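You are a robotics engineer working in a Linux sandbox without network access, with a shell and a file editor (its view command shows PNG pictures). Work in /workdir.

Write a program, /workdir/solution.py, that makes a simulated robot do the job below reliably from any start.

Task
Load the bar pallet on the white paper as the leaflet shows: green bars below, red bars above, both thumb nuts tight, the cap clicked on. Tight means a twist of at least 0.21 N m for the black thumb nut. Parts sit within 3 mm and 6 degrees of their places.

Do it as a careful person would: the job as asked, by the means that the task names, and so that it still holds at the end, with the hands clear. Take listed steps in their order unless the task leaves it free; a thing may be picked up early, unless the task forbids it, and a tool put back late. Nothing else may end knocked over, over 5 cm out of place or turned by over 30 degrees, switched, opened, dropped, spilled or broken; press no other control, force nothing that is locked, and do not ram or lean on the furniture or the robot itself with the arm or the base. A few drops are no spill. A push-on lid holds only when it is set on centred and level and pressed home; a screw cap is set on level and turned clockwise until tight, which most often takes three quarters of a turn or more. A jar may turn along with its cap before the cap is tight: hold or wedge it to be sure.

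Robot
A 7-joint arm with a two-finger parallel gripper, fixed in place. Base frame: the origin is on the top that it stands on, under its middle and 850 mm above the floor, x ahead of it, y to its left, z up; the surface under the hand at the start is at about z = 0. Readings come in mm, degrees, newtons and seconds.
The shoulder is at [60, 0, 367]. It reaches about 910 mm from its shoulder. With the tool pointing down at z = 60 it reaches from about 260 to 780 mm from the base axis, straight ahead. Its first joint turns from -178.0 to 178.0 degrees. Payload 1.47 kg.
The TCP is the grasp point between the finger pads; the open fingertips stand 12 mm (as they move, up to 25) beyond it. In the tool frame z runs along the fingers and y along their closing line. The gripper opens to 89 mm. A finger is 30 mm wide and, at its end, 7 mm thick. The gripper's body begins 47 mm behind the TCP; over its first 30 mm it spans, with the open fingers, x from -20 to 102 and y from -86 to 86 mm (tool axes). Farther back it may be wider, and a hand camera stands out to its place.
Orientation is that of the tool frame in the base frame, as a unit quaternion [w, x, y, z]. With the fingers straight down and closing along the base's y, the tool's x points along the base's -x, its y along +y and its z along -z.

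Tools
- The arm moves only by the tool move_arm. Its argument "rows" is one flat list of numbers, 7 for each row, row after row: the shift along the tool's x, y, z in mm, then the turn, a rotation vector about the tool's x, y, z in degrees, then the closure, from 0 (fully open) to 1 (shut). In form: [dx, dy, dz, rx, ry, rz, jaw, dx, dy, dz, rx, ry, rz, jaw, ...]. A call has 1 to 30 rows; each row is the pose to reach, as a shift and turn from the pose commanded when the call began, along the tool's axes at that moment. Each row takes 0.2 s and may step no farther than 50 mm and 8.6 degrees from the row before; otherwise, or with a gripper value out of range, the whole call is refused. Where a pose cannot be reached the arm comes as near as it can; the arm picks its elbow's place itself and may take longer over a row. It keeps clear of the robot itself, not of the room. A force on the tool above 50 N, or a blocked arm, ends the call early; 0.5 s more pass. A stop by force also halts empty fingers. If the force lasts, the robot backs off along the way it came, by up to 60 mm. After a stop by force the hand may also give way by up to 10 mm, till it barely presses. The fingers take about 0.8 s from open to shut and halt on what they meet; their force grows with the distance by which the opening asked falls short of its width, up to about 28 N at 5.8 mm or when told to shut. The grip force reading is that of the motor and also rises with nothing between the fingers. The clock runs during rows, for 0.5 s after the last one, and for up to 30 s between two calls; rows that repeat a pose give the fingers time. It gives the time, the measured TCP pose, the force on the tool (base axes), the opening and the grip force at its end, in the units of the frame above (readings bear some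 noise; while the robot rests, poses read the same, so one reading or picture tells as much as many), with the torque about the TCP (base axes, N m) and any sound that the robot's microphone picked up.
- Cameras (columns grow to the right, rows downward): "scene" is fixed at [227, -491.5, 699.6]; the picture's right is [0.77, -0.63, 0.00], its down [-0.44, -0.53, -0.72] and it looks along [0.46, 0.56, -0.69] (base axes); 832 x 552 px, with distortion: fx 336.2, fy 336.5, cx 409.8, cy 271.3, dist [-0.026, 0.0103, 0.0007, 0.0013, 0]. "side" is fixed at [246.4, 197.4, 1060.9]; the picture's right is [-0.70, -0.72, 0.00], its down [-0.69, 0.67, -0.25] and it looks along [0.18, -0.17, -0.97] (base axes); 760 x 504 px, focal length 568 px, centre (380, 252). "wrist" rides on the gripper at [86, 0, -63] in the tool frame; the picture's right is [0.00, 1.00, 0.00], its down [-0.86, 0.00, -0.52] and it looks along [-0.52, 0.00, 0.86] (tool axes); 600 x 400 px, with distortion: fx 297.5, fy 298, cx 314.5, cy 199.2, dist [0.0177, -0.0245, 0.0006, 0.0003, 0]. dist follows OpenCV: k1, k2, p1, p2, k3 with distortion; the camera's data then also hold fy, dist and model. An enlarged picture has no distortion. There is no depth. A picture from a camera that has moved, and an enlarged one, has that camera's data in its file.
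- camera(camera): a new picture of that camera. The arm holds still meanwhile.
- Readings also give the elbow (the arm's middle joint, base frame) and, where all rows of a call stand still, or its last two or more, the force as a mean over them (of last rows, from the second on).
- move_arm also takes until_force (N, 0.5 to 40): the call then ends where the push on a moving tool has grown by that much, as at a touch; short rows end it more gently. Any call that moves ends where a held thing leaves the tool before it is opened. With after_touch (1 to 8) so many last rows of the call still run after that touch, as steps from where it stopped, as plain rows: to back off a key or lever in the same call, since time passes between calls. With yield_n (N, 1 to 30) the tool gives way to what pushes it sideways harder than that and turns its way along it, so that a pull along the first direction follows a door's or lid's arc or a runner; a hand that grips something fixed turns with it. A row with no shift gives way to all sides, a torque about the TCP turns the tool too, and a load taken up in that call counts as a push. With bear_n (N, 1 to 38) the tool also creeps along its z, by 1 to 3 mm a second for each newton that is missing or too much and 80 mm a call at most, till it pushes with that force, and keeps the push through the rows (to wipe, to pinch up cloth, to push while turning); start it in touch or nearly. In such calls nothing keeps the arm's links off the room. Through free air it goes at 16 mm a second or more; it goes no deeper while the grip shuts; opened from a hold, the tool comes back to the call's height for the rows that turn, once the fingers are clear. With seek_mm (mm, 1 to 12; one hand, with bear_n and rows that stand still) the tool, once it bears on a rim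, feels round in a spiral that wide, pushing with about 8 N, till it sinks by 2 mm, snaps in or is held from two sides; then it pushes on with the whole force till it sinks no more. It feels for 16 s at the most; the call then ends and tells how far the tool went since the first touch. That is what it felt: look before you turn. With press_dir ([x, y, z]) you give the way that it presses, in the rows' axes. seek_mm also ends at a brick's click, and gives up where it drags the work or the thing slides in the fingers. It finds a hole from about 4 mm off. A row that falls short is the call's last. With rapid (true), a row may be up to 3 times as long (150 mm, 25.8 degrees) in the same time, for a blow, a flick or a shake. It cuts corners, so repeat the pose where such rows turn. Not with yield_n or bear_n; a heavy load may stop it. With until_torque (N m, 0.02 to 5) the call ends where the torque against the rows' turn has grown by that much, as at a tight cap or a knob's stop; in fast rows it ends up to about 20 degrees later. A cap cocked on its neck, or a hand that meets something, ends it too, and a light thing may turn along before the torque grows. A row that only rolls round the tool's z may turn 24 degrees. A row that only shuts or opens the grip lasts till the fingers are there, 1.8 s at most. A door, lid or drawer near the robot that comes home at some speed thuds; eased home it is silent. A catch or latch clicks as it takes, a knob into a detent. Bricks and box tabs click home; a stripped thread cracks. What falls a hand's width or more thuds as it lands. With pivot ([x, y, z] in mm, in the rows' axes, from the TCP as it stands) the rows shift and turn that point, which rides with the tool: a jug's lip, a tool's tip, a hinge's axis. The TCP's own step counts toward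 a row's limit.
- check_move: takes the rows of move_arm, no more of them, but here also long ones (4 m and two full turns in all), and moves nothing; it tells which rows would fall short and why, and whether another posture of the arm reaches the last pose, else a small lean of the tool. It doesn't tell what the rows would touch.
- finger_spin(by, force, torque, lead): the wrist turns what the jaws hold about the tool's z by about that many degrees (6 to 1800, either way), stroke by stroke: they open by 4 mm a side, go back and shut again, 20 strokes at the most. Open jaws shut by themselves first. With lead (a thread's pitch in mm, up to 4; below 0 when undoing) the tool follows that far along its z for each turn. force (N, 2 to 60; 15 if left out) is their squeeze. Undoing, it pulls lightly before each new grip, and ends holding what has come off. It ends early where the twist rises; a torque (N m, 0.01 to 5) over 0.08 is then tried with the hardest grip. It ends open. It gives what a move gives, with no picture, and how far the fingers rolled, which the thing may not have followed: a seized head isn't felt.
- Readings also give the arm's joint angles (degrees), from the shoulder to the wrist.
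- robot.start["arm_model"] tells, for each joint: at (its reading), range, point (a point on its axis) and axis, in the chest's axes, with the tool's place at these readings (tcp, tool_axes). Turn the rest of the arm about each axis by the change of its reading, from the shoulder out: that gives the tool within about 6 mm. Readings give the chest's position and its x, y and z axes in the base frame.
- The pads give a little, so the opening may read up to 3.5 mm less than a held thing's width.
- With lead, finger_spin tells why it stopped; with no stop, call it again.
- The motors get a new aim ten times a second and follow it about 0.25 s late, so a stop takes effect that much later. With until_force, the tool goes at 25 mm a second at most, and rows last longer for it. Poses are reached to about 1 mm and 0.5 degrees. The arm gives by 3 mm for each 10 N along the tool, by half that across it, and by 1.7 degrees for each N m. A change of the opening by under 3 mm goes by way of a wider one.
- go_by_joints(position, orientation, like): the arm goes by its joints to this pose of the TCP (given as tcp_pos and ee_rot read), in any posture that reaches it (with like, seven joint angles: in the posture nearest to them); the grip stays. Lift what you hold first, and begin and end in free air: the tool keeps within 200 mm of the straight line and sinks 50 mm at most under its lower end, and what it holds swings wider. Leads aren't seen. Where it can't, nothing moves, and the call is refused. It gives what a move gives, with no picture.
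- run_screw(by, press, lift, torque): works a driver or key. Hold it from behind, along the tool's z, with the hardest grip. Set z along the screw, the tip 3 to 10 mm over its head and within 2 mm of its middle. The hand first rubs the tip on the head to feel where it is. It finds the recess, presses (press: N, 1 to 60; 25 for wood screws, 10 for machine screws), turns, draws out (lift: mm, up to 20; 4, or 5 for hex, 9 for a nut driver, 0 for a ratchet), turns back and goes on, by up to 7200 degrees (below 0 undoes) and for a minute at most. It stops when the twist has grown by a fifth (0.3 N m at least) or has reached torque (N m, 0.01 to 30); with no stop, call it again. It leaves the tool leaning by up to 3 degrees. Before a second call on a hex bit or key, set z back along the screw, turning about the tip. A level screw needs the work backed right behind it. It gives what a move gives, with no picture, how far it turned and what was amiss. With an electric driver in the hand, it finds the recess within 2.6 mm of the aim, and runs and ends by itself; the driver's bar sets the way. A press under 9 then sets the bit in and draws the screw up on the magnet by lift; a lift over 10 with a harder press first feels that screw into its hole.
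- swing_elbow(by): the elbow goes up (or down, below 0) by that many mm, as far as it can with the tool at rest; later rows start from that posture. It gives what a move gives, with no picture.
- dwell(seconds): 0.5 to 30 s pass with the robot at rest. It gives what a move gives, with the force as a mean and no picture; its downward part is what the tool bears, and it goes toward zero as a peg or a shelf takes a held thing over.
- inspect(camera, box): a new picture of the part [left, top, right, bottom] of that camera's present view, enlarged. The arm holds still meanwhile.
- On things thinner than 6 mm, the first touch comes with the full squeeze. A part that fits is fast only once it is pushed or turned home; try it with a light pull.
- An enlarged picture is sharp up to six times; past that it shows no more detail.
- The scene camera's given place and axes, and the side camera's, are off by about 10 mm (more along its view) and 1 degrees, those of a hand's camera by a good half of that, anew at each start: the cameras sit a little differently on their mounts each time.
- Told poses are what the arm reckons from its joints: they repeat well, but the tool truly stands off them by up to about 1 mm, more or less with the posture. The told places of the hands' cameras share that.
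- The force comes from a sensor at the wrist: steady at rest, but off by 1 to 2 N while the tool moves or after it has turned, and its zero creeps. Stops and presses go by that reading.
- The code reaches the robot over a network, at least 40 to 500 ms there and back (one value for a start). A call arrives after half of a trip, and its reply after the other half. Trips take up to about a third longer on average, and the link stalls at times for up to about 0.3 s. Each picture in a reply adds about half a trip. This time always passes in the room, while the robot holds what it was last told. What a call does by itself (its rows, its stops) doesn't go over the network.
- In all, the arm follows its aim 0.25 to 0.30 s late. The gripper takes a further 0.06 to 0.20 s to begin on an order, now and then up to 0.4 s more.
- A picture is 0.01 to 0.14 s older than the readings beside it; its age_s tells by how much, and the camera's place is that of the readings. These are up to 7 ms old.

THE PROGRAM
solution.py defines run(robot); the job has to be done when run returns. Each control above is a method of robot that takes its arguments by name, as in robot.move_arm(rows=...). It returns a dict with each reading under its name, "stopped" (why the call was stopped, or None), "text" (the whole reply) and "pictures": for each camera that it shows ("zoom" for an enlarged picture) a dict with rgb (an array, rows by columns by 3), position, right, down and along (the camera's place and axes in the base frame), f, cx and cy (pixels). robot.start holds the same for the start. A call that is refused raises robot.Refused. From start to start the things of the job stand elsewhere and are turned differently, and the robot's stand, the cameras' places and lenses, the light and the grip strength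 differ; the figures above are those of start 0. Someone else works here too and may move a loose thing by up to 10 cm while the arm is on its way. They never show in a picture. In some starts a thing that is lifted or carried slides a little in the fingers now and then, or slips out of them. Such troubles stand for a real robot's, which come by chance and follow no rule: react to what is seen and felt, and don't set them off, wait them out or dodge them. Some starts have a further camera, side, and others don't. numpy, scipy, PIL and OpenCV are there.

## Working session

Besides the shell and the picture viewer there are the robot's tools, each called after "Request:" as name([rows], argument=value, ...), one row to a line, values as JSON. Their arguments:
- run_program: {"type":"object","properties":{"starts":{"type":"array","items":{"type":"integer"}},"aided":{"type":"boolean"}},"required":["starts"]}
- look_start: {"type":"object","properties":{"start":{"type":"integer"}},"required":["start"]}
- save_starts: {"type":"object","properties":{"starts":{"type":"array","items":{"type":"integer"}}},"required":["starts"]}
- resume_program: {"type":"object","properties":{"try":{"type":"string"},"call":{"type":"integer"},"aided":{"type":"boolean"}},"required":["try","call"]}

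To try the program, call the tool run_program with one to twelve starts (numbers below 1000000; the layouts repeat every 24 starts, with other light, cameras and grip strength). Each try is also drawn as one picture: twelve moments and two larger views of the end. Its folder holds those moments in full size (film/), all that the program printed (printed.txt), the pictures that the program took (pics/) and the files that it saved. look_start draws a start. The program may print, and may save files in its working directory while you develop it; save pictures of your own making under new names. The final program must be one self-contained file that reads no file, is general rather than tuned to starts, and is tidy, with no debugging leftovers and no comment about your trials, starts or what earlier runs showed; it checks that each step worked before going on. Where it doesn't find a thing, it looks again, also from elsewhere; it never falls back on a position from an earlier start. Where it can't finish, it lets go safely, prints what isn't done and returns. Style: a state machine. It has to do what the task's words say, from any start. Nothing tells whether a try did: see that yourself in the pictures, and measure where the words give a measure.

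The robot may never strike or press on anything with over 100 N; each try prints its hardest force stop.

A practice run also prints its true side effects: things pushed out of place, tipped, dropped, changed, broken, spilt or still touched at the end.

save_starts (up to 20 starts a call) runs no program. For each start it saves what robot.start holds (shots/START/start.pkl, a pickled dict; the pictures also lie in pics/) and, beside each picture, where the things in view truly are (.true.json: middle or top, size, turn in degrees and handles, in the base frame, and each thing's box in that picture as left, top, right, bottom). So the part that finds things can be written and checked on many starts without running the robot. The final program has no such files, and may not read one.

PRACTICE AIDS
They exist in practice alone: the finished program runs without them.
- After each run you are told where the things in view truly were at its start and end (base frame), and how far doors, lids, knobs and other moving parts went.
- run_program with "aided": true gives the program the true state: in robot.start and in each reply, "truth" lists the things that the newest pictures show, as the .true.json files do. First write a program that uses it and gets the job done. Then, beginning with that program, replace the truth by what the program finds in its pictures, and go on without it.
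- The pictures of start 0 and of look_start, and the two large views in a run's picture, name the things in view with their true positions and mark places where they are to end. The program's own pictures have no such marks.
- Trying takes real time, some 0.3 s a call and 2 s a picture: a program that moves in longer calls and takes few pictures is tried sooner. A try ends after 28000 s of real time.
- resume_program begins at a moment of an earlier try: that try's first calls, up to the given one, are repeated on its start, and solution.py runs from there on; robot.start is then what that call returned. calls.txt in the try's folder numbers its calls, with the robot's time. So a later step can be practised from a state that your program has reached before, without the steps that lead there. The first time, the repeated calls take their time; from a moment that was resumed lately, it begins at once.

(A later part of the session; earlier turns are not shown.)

```bash
cd /workdir && cat src/70_job.py
```

```text
# ---------------------------------------------------------------- the job

SURVEY_HEIGHT = 380.0
SURE = 0.55  # the share of a part's outline that has to lie on edges
SNUG_TORQUE = 0.2
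NUT_TORQUES = (0.37, 0.35, 0.32)
THREAD_PITCH = 1.5
SPIRALS = ((0.7, 2.0), (1.5, 3.2))


class State(enum.Enum):
    SURVEY = enum.auto()    # look over the whole work area
    CHOOSE = enum.auto()    # choose the leaflet's next part and a grasp
    RAISE = enum.auto()     # lift a pallet that has tipped over
    LAY = enum.auto()       # and lay it down on the paper
    SHIFT = enum.auto()     # move a pallet that stands too near the robot
    APPROACH = enum.auto()  # look closely at the part
    PICK = enum.auto()
    SET_DOWN = enum.auto()  # put it down for a better grip
    ALIGN = enum.auto()     # bring its hole over the pin
    INSERT = enum.auto()
    TIGHTEN = enum.auto()
    PRESS = enum.auto()
    CHECK = enum.auto()     # let go and see that it sits
    FINISH = enum.auto()
    END = enum.auto()


def distinct(parts):
    """The best sighting of each part."""
    kept = []
    for part in sorted(parts, key=lambda p: -p.share):
        if not any(other.kind == part.kind and overlap(part.kind, other.pose, part.pose) for other in kept):
            kept.append(part)
    return kept


class Job:
    """The state machine: each state has its method, which returns the next state."""

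    def __init__(self, robot):
        self.arm = Arm(robot)
        self.chain = self.arm.chain
        self.bench = Bench(self.chain)
        self.target = self.grasp = self.held = self.pin = self.goal = None
        self.way = None  # by which the pallet was raised
        self.clicked = False
        self.barred = []  # tool poses that didn't work
        self.tries = collections.Counter()  # visits to each state since the last part was seated

    def run(self):
        state = State.SURVEY
        while state is not State.END:
            self.tries[state] += 1
            if self.tries[state] > (4 if state is State.SURVEY else 14):
                state = State.FINISH
            state = getattr(self, "on_" + state.name.lower())()

    # Moving about

    def go(self, goal):
        """Travel through free air. Large turns are made over the middle of the work area."""
        joints = self.chain.posture(goal)
        if joints is None:
            return False
        if abs(joints[6] - self.arm.joints[6]) > 60:
            for place, roll in ((self.arm.aim[:3, 3], self.arm.joints[6]), (goal[:3, 3], joints[6])):
                free = self.bench.open_air(place)
                if gap(free, place) > 25:
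                    stop = hand_down((*free[:2], max(free[2], 200)), self.chain.bearing(free) - np.clip(roll, -160, 160))
                    self.arm.travel(stop, self.chain.posture(stop))
        return self.arm.travel(goal, joints)

    def rise(self):
        """Draw the hand back along the fingers to the cruising height."""
        if self.arm.aim[2, 3] < CRUISE - 30:
            self.arm.move(backed_off(self.arm.aim), step=25)

    def holding(self):
        return self.held is not None and abs(self.arm.opening - GRIP[self.target.kind][0]) < 5

    def lost(self):
        """The part has left the fingers: look for it."""
        self.held = None
        self.arm.grip(GRIP[self.target.kind][2])
        self.arm.shift(max(CRUISE - self.arm.aim[2, 3], 10) * UP, step=20)
        return State.SURVEY

    # Looking

    def look_from(self, station, side, height=SURVEY_HEIGHT):
        self.go(hand_down((*station[:2], height), self.chain.bearing(station) + side))
        return self.arm.look()

    def sightings(self, view, known, cover):
        """The parts that a picture may show. Small ones count only once they have been enlarged."""
        bench, found, hunches = self.bench, [], 0
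        for part in detect(view, HALF, cover):
            if self.chain.radius(part.middle) > 840 or bench.in_stack(part):
                continue
            if part.kind in ROUND:
                if any(other.kind == part.kind and gap(other.middle, part.middle) < 15 for other in known):
                    continue
                if part.share < 0.55:
                    if part.kind != bench.next_step()[0] or bench.beyond(part.middle) > 100 or hunches == 3:
                        continue
                    hunches += 1
                close = [self.arm.zoom(view, part.middle, 70)]
                part = fit_level(part.kind, part.pose, close)
                part = part if part.share > 0.8 else fit_askew(part, close)
            if part.share > 0.3 or part.kind in ROUND:
                found.append(part)
        return found

    def look_round(self, station, looks, views, seen):
        for side, height in looks:
            views.append(self.look_from(station, side, height))
            seen += self.sightings(views[-1], seen, self.bench.cover())

    def move_over_bars(self):
        """Bring the hand above the bars, as the fixed cameras show them."""
        arm = self.arm
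        leads = [pose[:3, 3] for view in arm.fixed_views() for kind in BARS for pose in guess(view, kind)[:5]]
        leads = [lead for lead in leads if self.chain.radius(lead) < 760] or [arm.aim[:3, 3]]
        station = self.chain.within(np.median(leads, 0), 330, 480)
        self.bench.stations = [station]
        for place in (arm.aim[:3, 3], station):
            arm.move(frame((*place[:2], SURVEY_HEIGHT), arm.aim[:3, :3]))

    def calibrate(self, views, seen):
        """Find how the hand camera really sits, from parts that it saw from several sides."""
        rough_mount(seen)
        parts = [Part(part.kind, part.pose) for part in distinct(seen) if part.share > 0.62 and part.kind not in ROUND]
        for reach in (5, 3) if parts else ():
            fit_together(parts, views, (8, 8, 3, 0.7, 0.7, 3), reach, mount_slack=(5, 5, 5, 0.7, 0.7, 0.7))

    def find_pallet(self, views, seen):
        """Find the pallet in the pictures, and any of the leaflet's next parts that already sits on it."""
        bench = self.bench
        if not (bench.seated and self.see_pallet(views, [])):
            pallets = [fit_level("pallet", first.pose, views) for first in distinct(seen) if first.kind == "pallet"]
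            pallets = [part for part in pallets if part.share > 0.65 and part.agreed > 0.35 and part.score > 150]
            bench.pallet = max(pallets, key=lambda p: p.score, default=None) or find_tipped_pallet(views) or bench.pallet
        kind, pins = bench.next_step()
        for pin in pins if bench.pallet and not bench.tipped() and kind not in ROUND else ():
            part = fit(kind, bench.seat(kind, pin), views, (1, 1, 2, 0.5, 0.5, 2), 3, cover=bench.cover())
            if part.share > SURE and part.agreed > 0.4 and alike(part.pose, bench.seat(kind, pin), 4, 5):
                bench.seated.append((kind, pin))

    def take_stock(self, views, seen):
        """Keep the sightings of loose parts on which the pictures agree."""
        bench, cover, parts = self.bench, self.bench.cover(), []
        for first in distinct([part for part in seen if part.kind != "pallet"]):
            if first.kind in ROUND:
                part = fit(first.kind, first.pose, views + first.views, (8, 8, 6, 1, 1, 1), 8, cover=cover)
                sure = first.share + part.agreed > (1.48 if self.tries[State.SURVEY] < 3 else 1.2)
            else:
                part = fit_level(first.kind, first.pose, views, cover)
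                if part.share < SURE and first.kind == bench.next_step()[0]:
                    part = fit_askew(part, first.views + [v for v in views if v is not first.views[0]], cover)
                sure = part.share > SURE and part.agreed > 0.35
            if sure and not bench.in_stack(part):
                parts.append(part)
        bench.loose = distinct(parts)
        for part in bench.loose + [bench.pallet]:
            bench.widen(part)
        bench.grounds = [Ground(view, [part.points for part in bench.loose + [bench.pallet]]) for view in views]

    def look_closely(self, view):
        """Bring up to date the loose parts that a close picture shows; returns the target if it is there."""
        bench, target, cover = self.bench, self.target, self.bench.cover()
        kind, views = target.kind, [view]
        found = [part for part in distinct(detect(view, {kind, *BARS}, cover)) if part.share > 0.3
                 and gap(part.middle, view.eye) < 260 and bench.beyond(part.middle) < 130 and not bench.in_stack(part)]
        near = [part for part in found if part.kind == kind and gap(part.middle, target.middle) < 25]
        if kind in ROUND:
            views = [self.arm.zoom(view, (near + [target])[0].middle, 70)]
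        options = [fit(kind, pose, views, (5, 5, 2.5, 0.7, 0.7, 0.1 if kind in ROUND else 3), 4, cover=cover)
                   for pose in [part.pose for part in near] + [target.pose]]
        part = max(options, key=lambda p: p.share + (0.1 if p is options[0] else 0))
        if kind in ROUND:
            part = right_way_round(part, views, (5, 5, 3, 0.7, 0.7, 0.7))
        if (near or part.share > 0.3) and (part.share < (0.8 if kind in ROUND else SURE) or tilt_of(part.pose) > 4):
            self.arm.shift(30 * UP + 45 * unit(bench.open_air(part.middle) - part.middle + (0.1, 0, 0)) * (1, 1, 0))
            views.append(self.arm.look())
            if kind in ROUND:
                views[-1] = self.arm.zoom(views[-1], part.middle, 80)
            part = fit_askew(fit(kind, part.pose, views, (5, 5, 3, 0.7, 0.7, 2), 4, cover=cover), views, cover)
        found = [other for other in found if other.share > (0.8 if other.kind in ROUND else SURE) and other not in near]
        there = part.share > (0.68 if kind in ROUND else 0.45)
        found += [part] * bool(there)
        bench.loose = found + [old for old in bench.loose if old is not target and not any(
            new.kind == old.kind and overlap(old.kind, old.pose, new.pose) for new in found)]
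        return part if there else None

    def see_held(self, view):
        """Measure how the part sits in the fingers, also if it has slid or turned in them."""
        tool, kind = self.arm.pose, self.target.kind
        expected, axes = tool @ self.held, tool[:3, :3]
        views = [self.arm.zoom(view, expected[:3, 3], 60) if kind in ROUND else view]
        part = fit(kind, expected, views, (4, 0.8, 3, 0.3, 0.3, 0.4), 5, axes, shape=HELD_SHAPE[kind])
        settled = part.share > (0.88 if kind in BARS else 0.7)
        slides = [(0, 0)] if settled else itertools.product((0, -10, 10), (0, -9, 9, -20, 20, -35, 35, -60, 60))
        pad = tool @ frame((0, 0, 18))
        starts = [pad @ frame((x, 0, 0), turn((0, pitch, 0))) @ inverse(pad) @ expected for x, pitch in slides]
        starts += [upside_down(part)] if kind in ROUND else []
        free = max((fit(kind, pose, views, (8, 1, 6, 3, 8, 2), 7, axes, shape=part.shape) for pose in starts),
                   key=lambda p: p.score)
        if free.score > part.score + 0.07 * abs(free.score) and not alike(free.pose, part.pose, 3, 2):
            part = free
        if part.share > 0.4:
            self.held = inverse(tool) @ part.pose
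        return part

    def see_pallet(self, views, others):
        """Measure where the pallet stands, also if it has been moved; returns whether it was seen."""
        bench, known = self.bench, self.bench.pallet.pose
        in_front = [part.corners for part in others]

        def fitted(pose, reach, shape=None):
            cover = in_front + [carry(pose @ inverse(known), corners) for corners in bench.cover()]
            return fit("pallet", pose, views, (6, 6, 0.1, 0.05, 0.05, 3), reach, cover=cover, shape=shape)

        pallet = fitted(known, 5)
        if pallet.agreed < 0.75:
            loaded = loaded_shape(bench.seated)
            starts = [pose if pose[:3, 0] @ known[:3, 0] > 0 else half_turn(pose) for pose in guess(views[-1], "pallet")]
            starts = [shifted(pose, (known[2, 3] - pose[2, 3]) * UP) for pose in starts if gap(pose, known) < 130]
            starts += [known @ frame((x, y, 0)) for x in (-40, -20, 0, 20, 40) for y in (-20, 0, 20)]
            starts += [known @ flat(x, 0, 0, yaw) @ frame((-x, 0, 0)) for x in (-82, 0, 82) for yaw in (-22, -11, 11, 22)]
            rough = sorted((fitted(pose, 12, loaded) for pose in starts), key=lambda p: -p.score)[:4]
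            best = max((fitted(part.pose, 4, loaded) for part in [pallet] + rough), key=lambda p: p.score)
            pallet = fitted(best.pose, 3)
        if pallet.share > 0.5:
            bench.pallet = pallet
            bench.widen(pallet)
        return pallet.share > 0.5

    def see_on_pin(self, view, expected):
        """The part on its pin, about so far above its seat; None if it isn't there."""
        kind, seat = self.target.kind, self.bench.seat(self.target.kind, self.pin)
        views = [self.arm.zoom(view, seat[:3, 3] + expected * UP, 70) if kind in ROUND else view]
        slack = (0.7, 0.7, 6, 0.5, 0.5, 0.1 if kind in ROUND else 3)
        part = max((fit(kind, shifted(seat, lift * UP), views, slack, 4) for lift in (expected, expected + 5, 0)),
                   key=lambda p: p.share)
        return part if part.share > 0.35 and gap(part.middle, seat) < 3.5 else None

    # The states

    def on_survey(self):
        bench, views, seen = self.bench, [], []
        first = not bench.stations
        if first:
            self.move_over_bars()
        else:
            self.arm.grip(FULL_OPENING)
        left, right = ((90, -90), (0, 165), (45, -135), (135, -45))[(self.tries[State.SURVEY] - 1) % 4]
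        self.look_round(bench.stations[0], [(left, SURVEY_HEIGHT), (right, SURVEY_HEIGHT)], views, seen)
        for kinds in (("pallet",), PLATES):
            places = [part for part in seen if part.kind in kinds and part.share > 0.65]
            if places:
                bench.stations[1:] = [self.chain.within(max(places, key=lambda p: p.share).middle, 330, 520)]
                break
        looks = [(right, SURVEY_HEIGHT), (right, 210), (left, 210), (left, SURVEY_HEIGHT)]
        self.look_round(bench.stations[-1], looks, views, seen)
        if not bench.seated:
            self.calibrate(views, seen)
        self.find_pallet(views, seen)
        if bench.pallet is None:
            return State.SURVEY
        self.take_stock(views, seen)
        return State.CHOOSE

    def choose_among(self, parts):
        """Make the part with the best grasp the target; returns whether any can be gripped."""
        best = np.inf
        for part in sorted(parts, key=lambda p: abs(self.chain.radius(p.middle) - 420)):
            cost, grasp = self.bench.plan(part, self.arm.aim, self.barred, best - 0.5)
            if grasp is not None:
                best, self.grasp, self.target = cost, grasp, part
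        return best < np.inf

    def on_choose(self):
        bench = self.bench
        kind, pins = bench.next_step()
        if kind is None:
< truncated lines 287-320 >
...          arm.grip(0)
            self.held = bench.edge_grip(180 * ((pallet.pose @ bench.edge_side())[:3, 0] @ arm.aim[:3, 0] < 0))
            arc = [shifted(pose, 0.6 * k * UP) for k, pose in enumerate(self.way[1:-1])]
            if arm.follow(arc) and arm.move(self.way[-1], step=10, swing=2) and self.holding():
                return State.LAY
        return self.put_back()

    def put_back(self):
        """Stand the pallet where it was raised and let it lean back on to its pins."""
        arm = self.arm
        if self.holding():
            arm.move(shifted(self.way[-2], 25 * UP), step=8, swing=3)
            arm.move(shifted(self.way[-2], -5 * UP), step=3, until_force=6)
            arm.grip(GRIP["pallet"][1])
            arm.follow(self.way[-2::-1])
        return self.lost()

    def look_past_pallet(self):
        """See the ground that the pallet hid, from several places because it is still in the way."""
        arm, bench, raised = self.arm, self.bench, self.way[-1]
        for radius, ahead in ((400, 10), (330, 50), (250, 20)):
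            arm.move(frame(self.chain.within(carry(raised, (ahead, 0, -20)), radius, radius), raised[:3, :3]), step=12)
            view, pose = arm.look(), arm.pose @ self.held
            cover = [carry(pose, block((-115, -72, -2), (115, 72, 18)))]
            cover += [carry(pose, drum(x, y, [(9, 0), (9, z + 4)])) for x, y, z in PINS]
            for part in distinct(self.sightings(view, bench.loose, cover)):
                if part.kind != "pallet" and part.share > 0.8 and bench.beyond(part.middle) < 0:
                    bench.loose = distinct(bench.loose + [part])
            bench.grounds.append(Ground(view, cover + [part.points for part in bench.loose]))

    def on_lay(self):
        arm, bench = self.arm, self.bench
        self.look_past_pallet()
        berth = next((pose for pose in bench.berths(bench.berth, 100, True) if bench.can_lay(pose, self.held)), None)
        if berth is None or not self.holding():
            return self.put_back()
        above, tool, out = bench.laying(berth, self.held)
        upright = hand_down(self.chain.within(tool[:3, 3] * (1, 1, 0) + 230 * UP, 330, 600), yaw_of(tool))
        if (arm.move(upright, step=12, swing=4) and arm.move(above, step=5, swing=2, until_force=12)
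                and arm.move(shifted(tool, 16 * UP), step=5, until_force=6)):
            arm.move(shifted(tool, -10 * UP), step=2, until_force=4)
        early = arm.pose[2, 3] - tool[2, 3] > 25
        if early and self.holding():
            arm.move(above, step=8)
            arm.move(upright, step=8, swing=3)
        if early or not self.holding():
            return self.put_back()
        self.held = None
        arm.grip(GRIP["pallet"][2])
        arm.move(out, step=2, until_force=15)
        arm.shift((CRUISE - arm.aim[2, 3]) * UP, step=20)
        bench.pallet = Part("pallet", berth)
        self.tries[State.SURVEY] = 0
        return State.SURVEY

    def on_shift(self):
        arm, bench = self.arm, self.bench
        grip = bench.pin_grip(bench.berth)
        first = bench.pallet.pose
        if not (self.go(bench.over_pin(first @ grip)) and self.see_pallet([arm.look()], [])):
            return State.SURVEY
        if not alike(first, bench.pallet.pose, 8, 4):
            return State.CHOOSE
        arm.grip(36)
        tool, goal = bench.pallet.pose @ grip, bench.berth @ grip
        if arm.move(shifted(tool, 45 * UP), step=15) and arm.move(tool, step=5, until_force=6):
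            arm.grip(0)
        if 5 < arm.opening < 14:
            arm.shift(9 * UP, step=3, until_force=18)
            arm.move(shifted(goal, (arm.aim[2, 3] - goal[2, 3]) * UP), step=4, swing=1.5, until_force=15)
            arm.move(shifted(goal, -5 * UP), step=2, until_force=6)
            pose = arm.pose @ inverse(grip)
            bench.pallet = Part("pallet", flat(*pose[:2, 3], min(first[2, 3], 0), yaw_of(pose)))
        arm.grip(36)
        self.rise()
        self.tries[State.SURVEY] = 0
        return State.SURVEY

    def on_approach(self):
        arm = self.arm
        tool = self.target.pose @ self.grasp
        if arm.opening < GRIP[self.target.kind][1] - 8:
            arm.grip(GRIP[self.target.kind][1])
        if not self.go(backed_off(tool)):
            self.barred.append(tool)
            return State.CHOOSE
        hover = arm.aim
        part = self.look_closely(arm.look())
        grasp = self.bench.plan(part, hover, self.barred)[1] if part else None
        if grasp is None:
            return State.CHOOSE
        self.target, self.grasp = part, grasp
        if not alike(backed_off(part.pose @ grasp), arm.aim, 30, 16) and not self.go(backed_off(part.pose @ grasp)):
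            self.barred.append(part.pose @ grasp)
            return State.CHOOSE
        return State.PICK

    def on_pick(self):
        arm, part = self.arm, self.target
        tool = part.pose @ self.grasp
        arm.set_opening(GRIP[part.kind][1])
        if not alike(backed_off(tool), arm.aim, 8, 3):
            arm.move(backed_off(tool))
        if arm.move(tool @ frame((0, 0, -42)), step=25) and arm.can_move(tool):
            arm.move(tool, step=5, until_force=7)
        off = carry(inverse(tool), arm.pose[:3, 3])
        if alike(arm.pose, tool, 3.5, 2):
            arm.grip(0)
            self.held = frame(-off * (1, 0, 1)) @ inverse(self.grasp)
        if not self.holding():
            self.held = None
            if self.tries[State.PICK] > 1:
                self.barred.append(tool)
            arm.grip(GRIP[part.kind][1])
            self.rise()
            return State.APPROACH if self.tries[State.PICK] % 4 else State.SURVEY
        self.bench.loose.remove(part)
        if overlap("pallet", self.bench.pallet.pose, part.pose) and not arm.shift(12 * UP, step=2, until_force=8):
            self.barred.append(tool)
            return self.lost()
        arm.move(arm.aim @ frame((0, 0, -30)), step=12)
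        way_out = self.bench.way_out(Part(part.kind, arm.aim @ self.held))
        if way_out.any():
            arm.shift(way_out, step=15)
        self.rise()
        return State.ALIGN if self.bench.berth is None else State.SET_DOWN

    def on_set_down(self):
        arm, bench, kind = self.arm, self.bench, self.target.kind
        if not self.holding():
            return self.lost()
        visit = self.tries[State.SET_DOWN]
        view = self.look_from(bench.stations[visit // 2 % len(bench.stations) - 1], 90 * (-1) ** visit, 300)
        if not self.holding():
            return self.lost()
        part = self.see_held(view)
        places = bench.resting_places(kind, self.held, bench.grounds + [Ground(view, [part.corners])])
        places = [tool for tool in places if not any(alike(tool, other, 70, 30) for other in self.barred)]
        tool = next((tool for tool in places[:4] if self.go(backed_off(tool)) or not self.holding()), None)
        if tool is None or not self.holding():
            return State.SET_DOWN
        if not (arm.can_move(tool) and arm.move(shifted(tool, 40 * UP), step=25)):
            self.barred.append(tool)
            self.rise()
            return State.SET_DOWN
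        if arm.move(shifted(tool, 8 * UP), step=5, until_force=5):
            arm.move(shifted(tool, -6 * UP), step=2, until_force=4)
        if not self.holding():
            return self.lost()
        if arm.pose[2, 3] - tool[2, 3] > 14:
            self.barred.append(tool)
            self.rise()
            return State.SET_DOWN
        pose = arm.pose @ self.held
        if kind not in ROUND or tilt_of(pose) < 35:
            pose = flat(*pose[:2, 3], arm.pose[2, 3] - tool[2, 3] + HALF[kind][2], yaw_of(pose) * (kind not in ROUND))
        bench.loose.append(Part(kind, pose))
        self.held = None
        arm.grip(GRIP[kind][1])
        self.rise()
        return State.CHOOSE

    def on_align(self):
        arm, bench, kind = self.arm, self.bench, self.target.kind
        if not self.holding():
            return self.lost()
        if not square(kind, inverse(self.held)):
            return State.SET_DOWN
        cost, self.pin, goal = bench.placing(kind, self.held, bench.next_step()[1], bench.obstacles())
        if cost == np.inf:
            return State.SET_DOWN
        hover = hover_over(goal, kind, self.held)
        if kind in PLATES:
            hover = bench.beside(hover)
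        if not (alike(hover, arm.aim, 30, 16) or self.go(shifted(hover, 20 * UP))) or not arm.move(hover):
            return State.SET_DOWN if self.tries[State.ALIGN] % 3 == 0 else State.ALIGN
        view = arm.look()
        if not self.holding():
            return self.lost()
        part = self.see_held(view)
        if part.share < 0.4:
            return State.SET_DOWN
        if not self.see_pallet([view], [part]):
            view = self.look_from(bench.stations[-1], 90 * (-1) ** self.tries[State.ALIGN])
            self.see_pallet([view], [Part(kind, arm.pose @ self.held)])
            return State.ALIGN
        seat = bench.seat(kind, self.pin)
        if kind in ROUND:
            seat = seat @ flat(0, 0, 0, yaw_of(inverse(seat) @ part.pose))
        self.goal = seat @ inverse(self.held)
        if not (alike(self.goal, goal, 7, 3) and square(kind, inverse(self.held))):
            return State.ALIGN
        return State.INSERT if kind not in PLATES or arm.move(hover_over(self.goal, kind, self.held)) else State.ALIGN

    def on_insert(self):
        arm, kind, goal = self.arm, self.target.kind, self.goal
        entry = PINS[0 if kind in PLATES else self.pin][2] - self.bench.seat(kind, self.pin)[2, 3] + HALF[kind][2]
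        arm.move(shifted(goal, (entry + 5) * UP), step=8)
        height, stalls = np.inf, 0
        for attempt in range(6):
            push = 4 if kind in ROUND else 11 if attempt else 7
            fast = kind not in ROUND and arm.aim[2, 3] > goal[2, 3] + 9
            touched = fast and not arm.move(shifted(goal, 6 * UP), step=5, until_force=push)
            touched = touched or not arm.move(shifted(goal, -5 * UP), step=2, until_force=push)
            if not self.holding():
                return self.lost()
            before, height = height, arm.pose[2, 3] - goal[2, 3]
            stalls = stalls + 1 if before - height < 3 else 0
            if not touched or height > entry + 4:
                break
            if kind in ROUND and height < entry - 3:
                return State.TIGHTEN if kind == "nut" else State.PRESS
            if kind not in ROUND and (abs(height) < 3.5 or (stalls and height < entry - 2 * HALF[kind][2] - 3)):
                return State.CHECK
            if stalls == len(SPIRALS):
                break
            arm.wiggle(*SPIRALS[stalls])
            arm.shift(3.4 * UP)
        return self.draw_off()

    def draw_off(self):
        """Lift the part off the pin for another try; one that binds is let go, so as not to drag the pallet."""
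        arm = self.arm
        lift = hover_over(self.goal, self.target.kind, self.held)[2, 3] - arm.aim[2, 3]
        arm.shift(min(lift, 4) * UP)
        return State.ALIGN if arm.shift(max(lift - 4, 1) * UP, step=5, until_force=9) else State.CHECK

    def on_tighten(self):
        """Turn the nut down, gripping it anew each time at the height at which it is seen."""
        arm, bench = self.arm, self.bench
        self.held, height, tight = None, 8.0, False
        for _ in range(8):
            seat = bench.seat("nut", self.pin)[:3, 3]
            arm.grip(GRIP["nut"][1])
            if gap(arm.aim, seat) < 10:
                arm.unwind(WOUND)
            arm.shift(25 * UP)
            grip = hand_down((0, 0, tip_reach(GRIP["nut"][0]) - 4), self.chain.bearing(seat) - WOUND)
            self.go(shifted(grip, seat + (height + 28) * UP))
            view = arm.look()
            self.see_pallet([view], [Part("nut", frame(seat + height * UP))])
            nut = self.see_on_pin(view, height)
            if nut is None:
                return self.lost()
            height = nut.middle[2] - seat[2]
            if tight and height < 2:
                return State.CHECK
            arm.move(shifted(grip, bench.seat("nut", self.pin)[:3, 3] + height * UP), step=5, until_force=7)
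            snug = arm.spin(np.clip(360 * height / THREAD_PITCH + 400, 400, 1500), SNUG_TORQUE, THREAD_PITCH)
            height = max(height - arm.reading.get("fingers rolled", 0) / 360 * THREAD_PITCH, 0)
            # The last strokes are short, because little more than this twist turns the pallet along.
            tight = snug and any(arm.spin(12, torque) for torque in NUT_TORQUES)
        return State.FINISH

    def on_press(self):
        arm = self.arm
        arm.heard = ""
        for push in (24, 32, 39):
            arm.move(shifted(self.goal, -14 * UP), step=2, until_force=push)
            if "snap" in arm.heard or "click" in arm.heard:
                self.clicked = True
                arm.shift((arm.pose[2, 3] - arm.aim[2, 3]) * UP)
                return State.CHECK
            arm.shift(3 * UP)
        arm.shift(30 * UP, step=8)
        return State.ALIGN

    def on_check(self):
        arm, bench, kind = self.arm, self.bench, self.target.kind
        self.held = None
        if arm.opening < GRIP[kind][2] - 2:
            arm.grip(GRIP[kind][2])
        arm.shift(max(CRUISE - arm.aim[2, 3], 10) * UP, step=20)
        seat = bench.seat(kind, self.pin)
        if gap(arm.aim, seat) > 70:
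            self.go(hand_down((*seat[:2, 3], CRUISE), self.chain.bearing(seat[:3, 3]) + 90))
        view = arm.look()
        self.see_pallet([view], [Part(kind, seat)])
        part = self.see_on_pin(view, 0)
        if part is None or abs(part.middle[2] - bench.seat(kind, self.pin)[2, 3]) > (3 if kind in ROUND else 7):
            return State.TIGHTEN if part and kind == "nut" else State.SURVEY
        bench.seated.append((kind, self.pin))
        self.barred = []
        self.tries.clear()
        return State.CHOOSE

    def on_finish(self):
        """Let go of anything still held, draw the hand clear and tell how far the job got."""
        arm = self.arm
        if self.holding() and self.target.kind == "pallet":
            self.put_back()
        if self.holding():
            self.on_set_down()
        if self.holding():
            arm.shift(-arm.aim[2, 3] * UP, step=5, until_force=5)
            arm.grip(GRIP[self.target.kind][1])
        if arm.aim[2, 3] < 220:
            arm.shift((220 - arm.aim[2, 3]) * UP, step=25)
        missing = collections.Counter(kind for kind, _, pins in LEAFLET for pin in pins
                                      if (kind, pin) not in self.bench.seated)
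        if missing:
            print("Not done. Still to put on:", ", ".join(f"{count} x {kind}" for kind, count in missing.items()))
        else:
            print("Done: the pallet is loaded, both nuts are tight and the cap has clicked on.")
        return State.END


def run(robot):
    Job(robot).run()
```

```bash
cd /workdir && cat src/60_plan.py
```

```text
# ---------------------------------------------------------------- the work area and grasps

CRUISE = 165.0
# Per kind: width, opening to pick, opening to let go, and the height in the part at which the fingers aim.
GRIP = {"green": (25, 38, 32, 0.5), "red": (25, 38, 32, 0.5), "divider": (50, 64, 58, -3.5),
        "strap": (50, 64, 58, -3.5), "nut": (32, 45, 41, 2.5), "cap": (20, 33, 28, 3.0),
        "pallet": (16, 60, 62, 6.0)}
EDGE_DEPTH = 40.0  # how far the fingers reach over the pallet's edge
LANDING = 35.0  # the pallet's tilt when its lower edge touches down
REGRIP_COST = 7.0  # of putting a part down to grip it anew
WOUND = -80.0  # the last joint's angle from which a nut's strokes have room
PIN_RADII = (218, 197, 218, 197, 218)  # the least distance from the base's axis at which each pin can be loaded
BULK = np.array([(104, 0, -66), (-68, 0, -110), (0, 62, -70), (0, -62, -70), (44, 0, -260), (-44, 0, -260)])


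class Bench:
    """What is known of the work area."""

    def __init__(self, chain):
        self.chain = chain
        self.loose, self.pallet = [], None
        self.seated = []  # (kind, pin)
        self.area = chain.shoulder[None, :2].astype(np.float32)
        self.stations = []
        self.grounds = []
        self.berth = None  # where the pallet is to be put, if it isn't to be loaded where it is
        self.home = None  # the place on the paper for a pallet that had tipped over

    def widen(self, part):
        """Count the room above a part to the area in which the hand may work."""
        self.area = cv2.convexHull(np.vstack([self.area, part.corners[:, :2]]).astype(np.float32))[:, 0]

    def beyond(self, point):
        """How far a point lies outside the area."""
        return -cv2.pointPolygonTest(self.area, (float(point[0]), float(point[1])), True)

    def open_air(self, point):
        """The nearest place in which the hand, with all that it holds, can be turned freely."""
        a, b = self.stations[0], self.stations[-1]
        way = (b - a) * (1, 1, 0)
        spine = a + way * np.clip((point - a) @ way / max(way @ way, 1.0), 0, 1)
        aside = (point - spine) * (1, 1, 0)
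        point = point - aside + unit(aside) * min(np.linalg.norm(aside), 100)
        return self.chain.within(point, 290, 640)

    def seat(self, kind, pin):
        return self.pallet.pose @ seat_on_pallet(kind, pin)

    def stack(self):
        return [Part(kind, self.seat(kind, pin)) for kind, pin in self.seated]

    def cover(self):
        return [part.corners for part in self.stack()]

    def in_stack(self, part):
        """Whether a sighting is only that of something already seated."""
        if part.kind == "pallet":
            return False
        return any(kind == part.kind and gap(self.seat(kind, pin), part.pose) < (20 if kind in ROUND else 45)
                   and (kind in ROUND or abs(self.seat(kind, pin)[:3, 0] @ part.pose[:3, 0]) > 0.98)
                   for kind, pin in self.seated)

    def way_out(self, part):
        """The shift, away from the base, that brings a part out from under the robot's plate."""
        away = heading(self.chain.bearing(part.middle))
        for distance in range(0, 160, 10):
            points = (part.points + distance * away)[:, :2]
            if not ((points > PLATE[0, :2] - 10) & (points < PLATE[1, :2] + 10)).all(1).any():
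                break
        return distance * away

    def next_step(self):
        """The kind of part that the leaflet asks for next and the pins still free for it."""
        for kind, _, pins in LEAFLET:
            free = [pin for pin in pins if (kind, pin) not in self.seated]
            if free:
                return kind, free
        return None, []

    def obstacles(self, but=None):
        parts = [part for part in [self.pallet] + self.loose + self.stack() if part and part is not but]
        return np.vstack(STAND + [part.points for part in parts])

    def risk(self, tools, opening, points):
        """A cost for passing through tool poses; infinite where the hand doesn't fit or reach."""
        out = max(self.beyond(point) for tool in tools for point in carry(tool, BULK))
        room = min(hand_clearance(pose, opening, points) for pose in along(tools)) if out < 100 else 0
        cost = max(out - 45, 0) / 12 + max(5 - room, 0) / 2
        for tool in tools:
            joints = self.chain.posture(tool) if room > 1.2 else None
            if joints is None:
                return np.inf
            strain = (joints[3] - 172, abs(joints[4]) - 12, 6 - joints[5], abs(joints[6]) - 158)
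            cost += np.maximum(strain, 0) @ (1 / 8, 1 / 25, 1 / 10, 1 / 10)
        return cost

    def beside(self, tool):
        """A pose next to one over the pallet, from which the camera sees the pins past a held plate."""
        sides = [shifted(tool, side * self.pallet.pose[:3, 1] + 10 * UP) for side in (70, -70)]
        return min(sides, key=lambda side: (self.chain.posture(side) is None, gap(side, self.open_air(side[:3, 3]))))

    def placing(self, kind, held, pins, points, enough=0.3):
        """The cheapest (cost, pin, tool pose) that sets a held part on the pallet."""
        if kind in PLATES:
            points = points[points[:, 2] > self.seat(kind, pins[0])[2, 3] - 2]
        options = []
        for pin in pins:
            for spin in range(0, 360, 30) if kind in ROUND else (0,):
                tool = self.seat(kind, pin) @ flat(0, 0, 0, spin) @ inverse(held)
                wrung = abs(wrap(self.chain.bearing(tool[:3, 3]) - yaw_of(tool)) - (WOUND if kind == "nut" else 0))
                options.append((max(wrung - 150, 0) / 10 + wrung / (120 if kind in ROUND else 900), pin, tool))
        best = (np.inf, None, None)
        for cost, pin, tool in sorted(options, key=lambda option: option[0]):
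            if cost + enough >= best[0]:
                break
            cost += self.risk([tool, hover_over(tool, kind, held)], GRIP[kind][2], points)
            if cost < best[0]:
                best = (cost, pin, tool)
        return best

    def plan(self, part, hand, barred, beat=np.inf):
        """The cheapest (cost, grasp) for a part. One that can't go straight on to a pin costs more."""
        kind, pins = part.kind, self.next_step()[1]
        points, everything = self.obstacles(part), self.obstacles()
        best = (beat, None)
        for cost, grasp in grasps(part):
            if cost + 0.2 >= best[0]:
                break
            tool = part.pose @ grasp
            hover = backed_off(tool)
            cost += 0 if alike(hover, hand, 25, 12) else 0.4
            direct = square(kind, grasp) and self.berth is None
            cost += 0 if direct else REGRIP_COST
            if (cost >= best[0] or any(alike(tool, other, 12, 7) for other in barred)
                    or hand_lowest(tool, GRIP[kind][0])[1] < part.corners[:, 2].min() + 9):
                continue
            cost += self.risk([tool, hover], GRIP[kind][1], points)
            if cost < best[0] and direct:
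                cost += min(self.placing(kind, inverse(grasp), pins, everything)[0], REGRIP_COST)
            if cost < best[0]:
                best = (cost, grasp)
        return best

    def tipped(self):
        return tilt_of(self.pallet.pose) > 30

    def leeway(self, middles, yaw):
        """By how much a pallet with its middle at these places is clear of the stand and within the hand's reach."""
        pose, middles = flat(0, 0, 0, yaw), middles[..., None, :2]
        radii = np.linalg.norm(middles + carry(pose, PINS)[:, :2] - self.chain.shoulder[:2], axis=-1)
        bulk = [(x, y, 0) for x in np.linspace(-96, 96, 13) for y in (-53, 53)]
        if self.tipped():
            landing = hinged(self.edge_side(), LANDING) @ self.edge_side()
            bulk += [(x, y, 0) for x in (-113, 113) for y in range(-42, 43, 14)] + list(carry(landing, np.add(PINS, 20 * UP)))
        bulk = middles + carry(pose, bulk)[:, :2]
        outside = np.linalg.norm(np.maximum(np.maximum(PLATE[0, :2] - bulk, bulk - PLATE[1, :2]), 0), axis=-1)
        return np.min([(radii - PIN_RADII).min(-1), 690 - radii.max(-1), 4 * outside.min(-1) - 16], 0)

    def ground_costs(self, grid, doubt):
        """For a grid of points on the table: what it costs to cover each, and whether a loose part lies there."""
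        room, sight, white = np.stack([ground.at(grid) for ground in self.grounds], 1)
        free, seen = room > 5, (sight > 9).any(0)
        white, count = (cv2.GaussianBlur(layer.sum(0, dtype=float), (0, 0), 6) for layer in (white * free, free))
        white = white / np.maximum(count, 1e-9)
        near = np.linalg.norm(grid - grid.mean((0, 1)), axis=2) < 150
        grey = np.clip(np.percentile(white[near], 80) - white, 0, 0.3)
        cost, taken = ~free.any(0) * np.where(seen, 1 / 8, doubt) + grey / 300, np.zeros(grey.shape)
        for part in self.loose:
            cells = (part.corners - grid[0, 0])[:, :2] / (grid[0, 1, 0] - grid[0, 0, 0])
            hull = cv2.convexHull(cells.round().astype(np.int32))
            cv2.fillConvexPoly(taken, hull, 1)
            if part.kind not in ROUND and part.corners[:, 2].min() > 2.5:  # it lies on a tray or a board
                cv2.polylines(cost, [hull], True, 1 / 8, 7)
        return cost, taken

    def berths(self, near, farthest, at_once=False):
        """Poses in which the pallet can be loaded, best first: on free, white ground and near a pose.

        Unless it is to go there at once, loose parts may lie there and it must have room to spare.
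        """
        ticks = np.arange(-farthest - 160.0, farthest + 161, 4)
        grid = np.stack([*np.meshgrid(near[0, 3] + ticks, near[1, 3] + ticks), np.zeros((len(ticks),) * 2)], -1)
        doubt, clearing, spare = (1 / 600, 99, -2) if at_once else (1 / 3000, 0.8, 8)
        layers, inner, core = self.ground_costs(grid, doubt), np.s_[40:-40, 40:-40], np.s_[farthest // 4:-farthest // 4]
        away, options = np.linalg.norm((grid - near[:3, 3])[inner][..., :2], axis=2), []
        for change in range(-180, 180, 6):
            yaw = yaw_of(near) + change
            footprint = (np.abs(carry(inverse(flat(*near[:2, 3], 0, yaw)), grid[core, core])) < (120, 73, 1)).all(2)
            cost, taken = (cv2.filter2D(layer, -1, footprint.astype(float))[inner] for layer in layers)
            cost += clearing * (taken > 0.5) + (away + 2 * abs(change)) / (120 if self.tipped() else 40)
            cost[away > farthest] = 99
            short = 8 - self.leeway(grid[inner][cost < 18], yaw)
            cost[cost < 18] += np.where(short > 8 - spare, 99, np.maximum(short, 0) / 5)
            best = (cost < 18) & (cost <= cv2.erode(cost, np.ones((7, 7))))
            options += [(value, flat(*middle, yaw)) for value, middle in zip(cost[best], grid[inner][best])]
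        return [pose for _, pose in sorted(options, key=lambda option: option[0])]

    def lying_at(self, pose, margin):
        """The loose parts within a margin of the room that the pallet takes at a pose."""
        half = np.add(HALF["pallet"][:2], margin)
        return [part for part in self.loose if (np.abs(carry(inverse(pose), part.points)[:, :2]) < half).all(1).any()]

    def raising(self):
        """Tool poses that take the tipped pallet by its upper edge, stand it on the lower one and lift it."""
        pose = self.pallet.pose @ self.edge_side()
        over, points = tilt_of(pose) - 90, self.obstacles()
        best = (np.inf, None)
        for lean, spin in itertools.product(np.linspace(over, 0, 9), (0, 180)):
            way = [hinged(pose, -over * share, PALLET_TOP) @ at_edge((over - lean) * (1 - share), spin)
                   for share in np.linspace(0, 1, 11)]
            way.append(hand_down(self.chain.within(way[-1][:3, 3] * (1, 1, 0) + 230 * UP, 280, 600), yaw_of(way[-1])))
            cost = (over - lean) / 12 + self.risk([way[0] @ frame((0, 0, -70)), way[0]], GRIP["pallet"][1], points)
            cost += self.risk([way[5], way[-2], way[-1]], GRIP["pallet"][0], self.obstacles(self.pallet))
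            if cost < best[0]:
                best = (cost, way)
        return best[1]

    def edge_side(self):
        """The turn of the pallet's frame that brings the tipped pallet's upper edge to its -y side."""
        return flat(0, 0, 0, 180 * (self.pallet.pose[2, 1] > 0.3))

    def edge_grip(self, spin):
        """The tipped pallet's pose in a hand that holds its upper edge."""
        return inverse(self.edge_side() @ at_edge(0, spin))

    def laying(self, berth, held):
        """Tool poses that lay the pallet on a berth: above it, with the lower edge down, and slid out from under it.

        The lower finger stays shallow as it slides out, or it would push the pallet and the paper away.
        """
        base = berth @ self.edge_side()
        tool, outward = hinged(base, LANDING) @ self.edge_side() @ inverse(held), -base[:3, 1]
        return shifted(tool, 35 * outward + 42 * UP), tool, shifted(tool, 52 * outward - 9 * UP)

    def can_lay(self, berth, held, but=()):
        points = np.vstack(STAND + [part.points for part in self.loose if part not in but])
        return self.risk(self.laying(berth, held), GRIP["pallet"][2], points) < 6

    def over_pin(self, tool):
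        return frame(self.chain.within(tool[:3, 3] + 90 * UP, 235, 680), tool[:3, :3])

    def pin_grip(self, berth):
        """In the pallet's frame, a tool pose at the middle pin that has room both here and on a berth, or None."""
        x, y, _ = PINS[2]
        tips = max([55.0] + [part.corners[:, 2].max() - self.pallet.middle[2] + 3 for part in self.stack()])
        points = np.vstack(STAND + [part.points for part in self.loose])
        grips = [hand_down((x, y, tips + tip_reach(10)), yaw) for yaw in (0, 180)]
        costs = [self.risk([self.over_pin(self.pallet.pose @ grip), self.pallet.pose @ grip, berth @ grip], 36, points)
                 for grip in grips]
        return grips[np.argmin(costs)] if min(costs) < np.inf else None

    def find_berth(self):
        """Where the pallet has to be put before it is loaded; None if it can stay."""
        pose = self.pallet.pose
        if self.tipped():
            self.home = next((berth for berth in self.berths(pose, 160) for spin in (0, 180)
                              if self.can_lay(berth, self.edge_grip(spin), self.lying_at(berth, 14))), None)
            return self.home
        if self.home is not None and gap(self.home, pose) > 50 and not self.seated:
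            pose = self.home
        elif self.leeway(self.pallet.middle, yaw_of(pose)) > (-4 if self.seated else 2):
            return None
        return next((berth for berth in self.berths(pose, 120)[:20] if self.pin_grip(berth) is not None), None)

    def resting_places(self, kind, held, grounds):
        """Tool poses that put a held part down on free ground in easy reach, best first."""
        points, rest = self.obstacles(), put_down(kind, held)
        if self.berth is not None:
            points = np.vstack([points, carry(self.berth, skin((-135, -100, 0), (135, 100, 0), 10))])
        length, width, _ = HALF[kind]
        spine = np.outer(np.linspace(-1, 1, 9), (length - width, 0, 0))
        options = []
        for radius, bearing in itertools.product(range(270, 660, 20), range(-120, 121, 3)):
            spot = self.chain.shoulder + radius * heading(bearing)
            out = max(self.beyond(spot), 0)
            for spin in range(0, 360, 45) if out < 70 else ():
                pose = flat(spot[0], spot[1], 0, bearing + spin)
                room = np.max([ground.at(carry(pose, spine))[0] for ground in grounds], 0).min() - width
                if room > 6 + out / 2:
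                    options.append((max(35 - room, 0) / 6 + abs(radius - 430) / 80 + out / 25, pose))
        places = []
        for cost, pose in sorted(options, key=lambda option: option[0])[:600]:
            nearest = (np.abs(carry(inverse(pose), points))[:, :2] - (length, width)).max(1).min()
            if nearest > 16 and len(places) < 40:
                cost += self.risk([pose @ rest, backed_off(pose @ rest)], GRIP[kind][1], points)
                places += [(cost, pose @ rest)] * bool(cost < np.inf)
        return [tool for _, tool in sorted(places, key=lambda place: place[0])]


def put_down(kind, held):
    """The tool pose that rests a held part on the origin, as nearly upright as the hand can lean."""
    axis, opening = held[:3, 2], GRIP[kind][1]
    for lean in np.arange(min(180 - tilt_of(held), 50), -4, -4):
        tool = hand_down((0, 0, 0), 0) @ frame(rotation=turn(lean * unit(np.cross(axis, -UP))))
        part = Part(kind, tool @ held)
        tips, body = hand_lowest(tool, opening)
        lowest = min(part.corners[:, 2].min(), tips)
        if body > lowest + 9:
            break
    return inverse(flat(*part.middle[:2], lowest, 0 if kind in ROUND else yaw_of(part.pose))) @ tool


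def hinged(pose, tilt, level=0.0):
    """The pallet turned about the long edge on its +y side, at a level above its underside."""
    return pose @ frame((0, 65, level), turn((-tilt, 0, 0))) @ frame((0, -65, -level))


def at_edge(askew, spin):
    """In the pallet's frame, the tool that grips its -y edge with the fingers at an angle to it."""
    width = GRIP["pallet"][0]
    return (frame((0, -65, 0), turn((askew - 90, 0, 0)))
            @ flat(0, 0.4 * askew - width / 2, EDGE_DEPTH - tip_reach(width), spin))


def along(tools, spacing=14):
    """Poses on the straight ways between tool poses."""
    poses = [tools[0]]
    for a, b in zip(tools, tools[1:]):
        count = int(np.linalg.norm(b[:3, 3] - a[:3, 3]) / spacing) + 1
        poses += [shifted(a, (b[:3, 3] - a[:3, 3]) * k / count) for k in range(1, count + 1)]
    return poses


def backed_off(tool):
    """A tool pose drawn back along the fingers up to the cruising height."""
    return tool @ frame((0, 0, min((CRUISE - tool[2, 3]) / tool[2, 2], -60)))


def hover_over(tool, kind, held):
    """A tool pose raised till the held part is clear above the pins."""
    lowest = Part(kind, tool @ held).corners[:, 2].min()
    return shifted(tool, UP * (PINS[0][2] + (30 if kind in ROUND else 16) - lowest))


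def square(kind, grasp):
    """Whether a part held like this can be put on a pin without a new grip.

    A bar that is held far from its hole jams on the pin.
    """
    lean, pads = 180 - tilt_of(grasp), carry(grasp, (0, 0, 19))
    if kind in BARS and abs(pads[0] - BAR_HOLE) > 28:
        return False
    return abs(grasp[2, 1]) < 0.07 and lean < (3.5 if kind in ROUND else 32)


@functools.lru_cache(maxsize=None)
def ways_to_grip(kind):
    """Tool poses in the part's frame, and what each costs wherever the part lies."""
    width, opening, _, tip = GRIP[kind]
    if kind in BARS:
        options = itertools.product((0, 180), (0, 8, -8, 16, -16, 24, -24, 34, -34), (0, 10, -10, 18, -18),
                                    (14, 24, 4, 34, -6, -22, -36))
    elif kind in PLATES:
        options = itertools.product((0, 180), (0, 7, -7, 14, -14, 21, -21, 28, -28), (0,), range(-40, 41, 10))
    else:
        options = itertools.product(range(0, 360, 15), range(-180, 180, 10), (0,), (0,))
    poses, costs = [], []
    for spin, pitch, roll, offset in options:
        rotation = hand_down((0, 0, 0), spin)[:3, :3] @ turn((0, pitch, 0)) @ turn((roll, 0, 0))
        sag = 15 * abs(rotation[2, 0]) + (opening / 2 + 7) * abs(rotation[2, 1])
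        height = tip if kind in ROUND else max(tip, sag - (8 if kind in BARS else 5))
        poses.append(frame((offset, 0, height), rotation) @ frame((0, 0, -tip_reach(width))))
        costs.append(abs(pitch) / (6 if kind in ROUND else 16) + abs(roll) / 3
                     + abs(offset - (BAR_HOLE if kind in BARS else 0)) / 14)
    return np.array(poses), np.array(costs)


def grasps(part):
    """(cost, tool pose in the part's frame), cheapest first, with the fingertips above what the part lies on."""
    width, opening, _, tip = GRIP[part.kind]
    poses, costs = ways_to_grip(part.kind)
    level = np.degrees(np.arctan2(part.pose[2, 1], part.pose[2, 0])) if part.kind in ROUND else 0
    tools = part.pose @ flat(0, 0, 0, level) @ poses
    slope, roll, down = np.abs(tools[:, 2, 0]), np.abs(tools[:, 2, 1]), np.clip(-tools[:, 2, 2], 1e-3, 1)
    room = tools[:, 2] @ (0, 0, tip_reach(width), 1) - (opening / 2 + 7) * roll - part.corners[:, 2].min()
    lean = np.degrees(np.arccos(down))
    if part.kind in ROUND:
        # A leaning finger takes the part with its lower corner.
        aside = np.clip(15 - (room - 1.5 - 4 * down) / np.maximum(slope, 1e-3), 0, 10)
        depth = np.minimum(4, (room - 1.5 - (15 - aside) * slope) / down)
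        tools[:, :3, 3] += (aside * np.sign(tools[:, 2, 0]))[:, None] * tools[:, :3, 0] + depth[:, None] * tools[:, :3, 2]
        costs, fits = costs + (lean / 42) ** 2 + aside / 12 + (4 - depth) / 4, (lean < 56) & (depth > 0.3)
    else:
        short = np.maximum(15 * slope - room + (-1.5 if part.kind in PLATES else 1), 0)
        tools[:, 2, 3] += short
        costs, fits = costs + lean / 16 + short, (lean < 48) & (short < 5)
    costs = costs + 8 * roll
    return [(costs[k], inverse(part.pose) @ tools[k]) for k in np.argsort(costs) if fits[k]]
```

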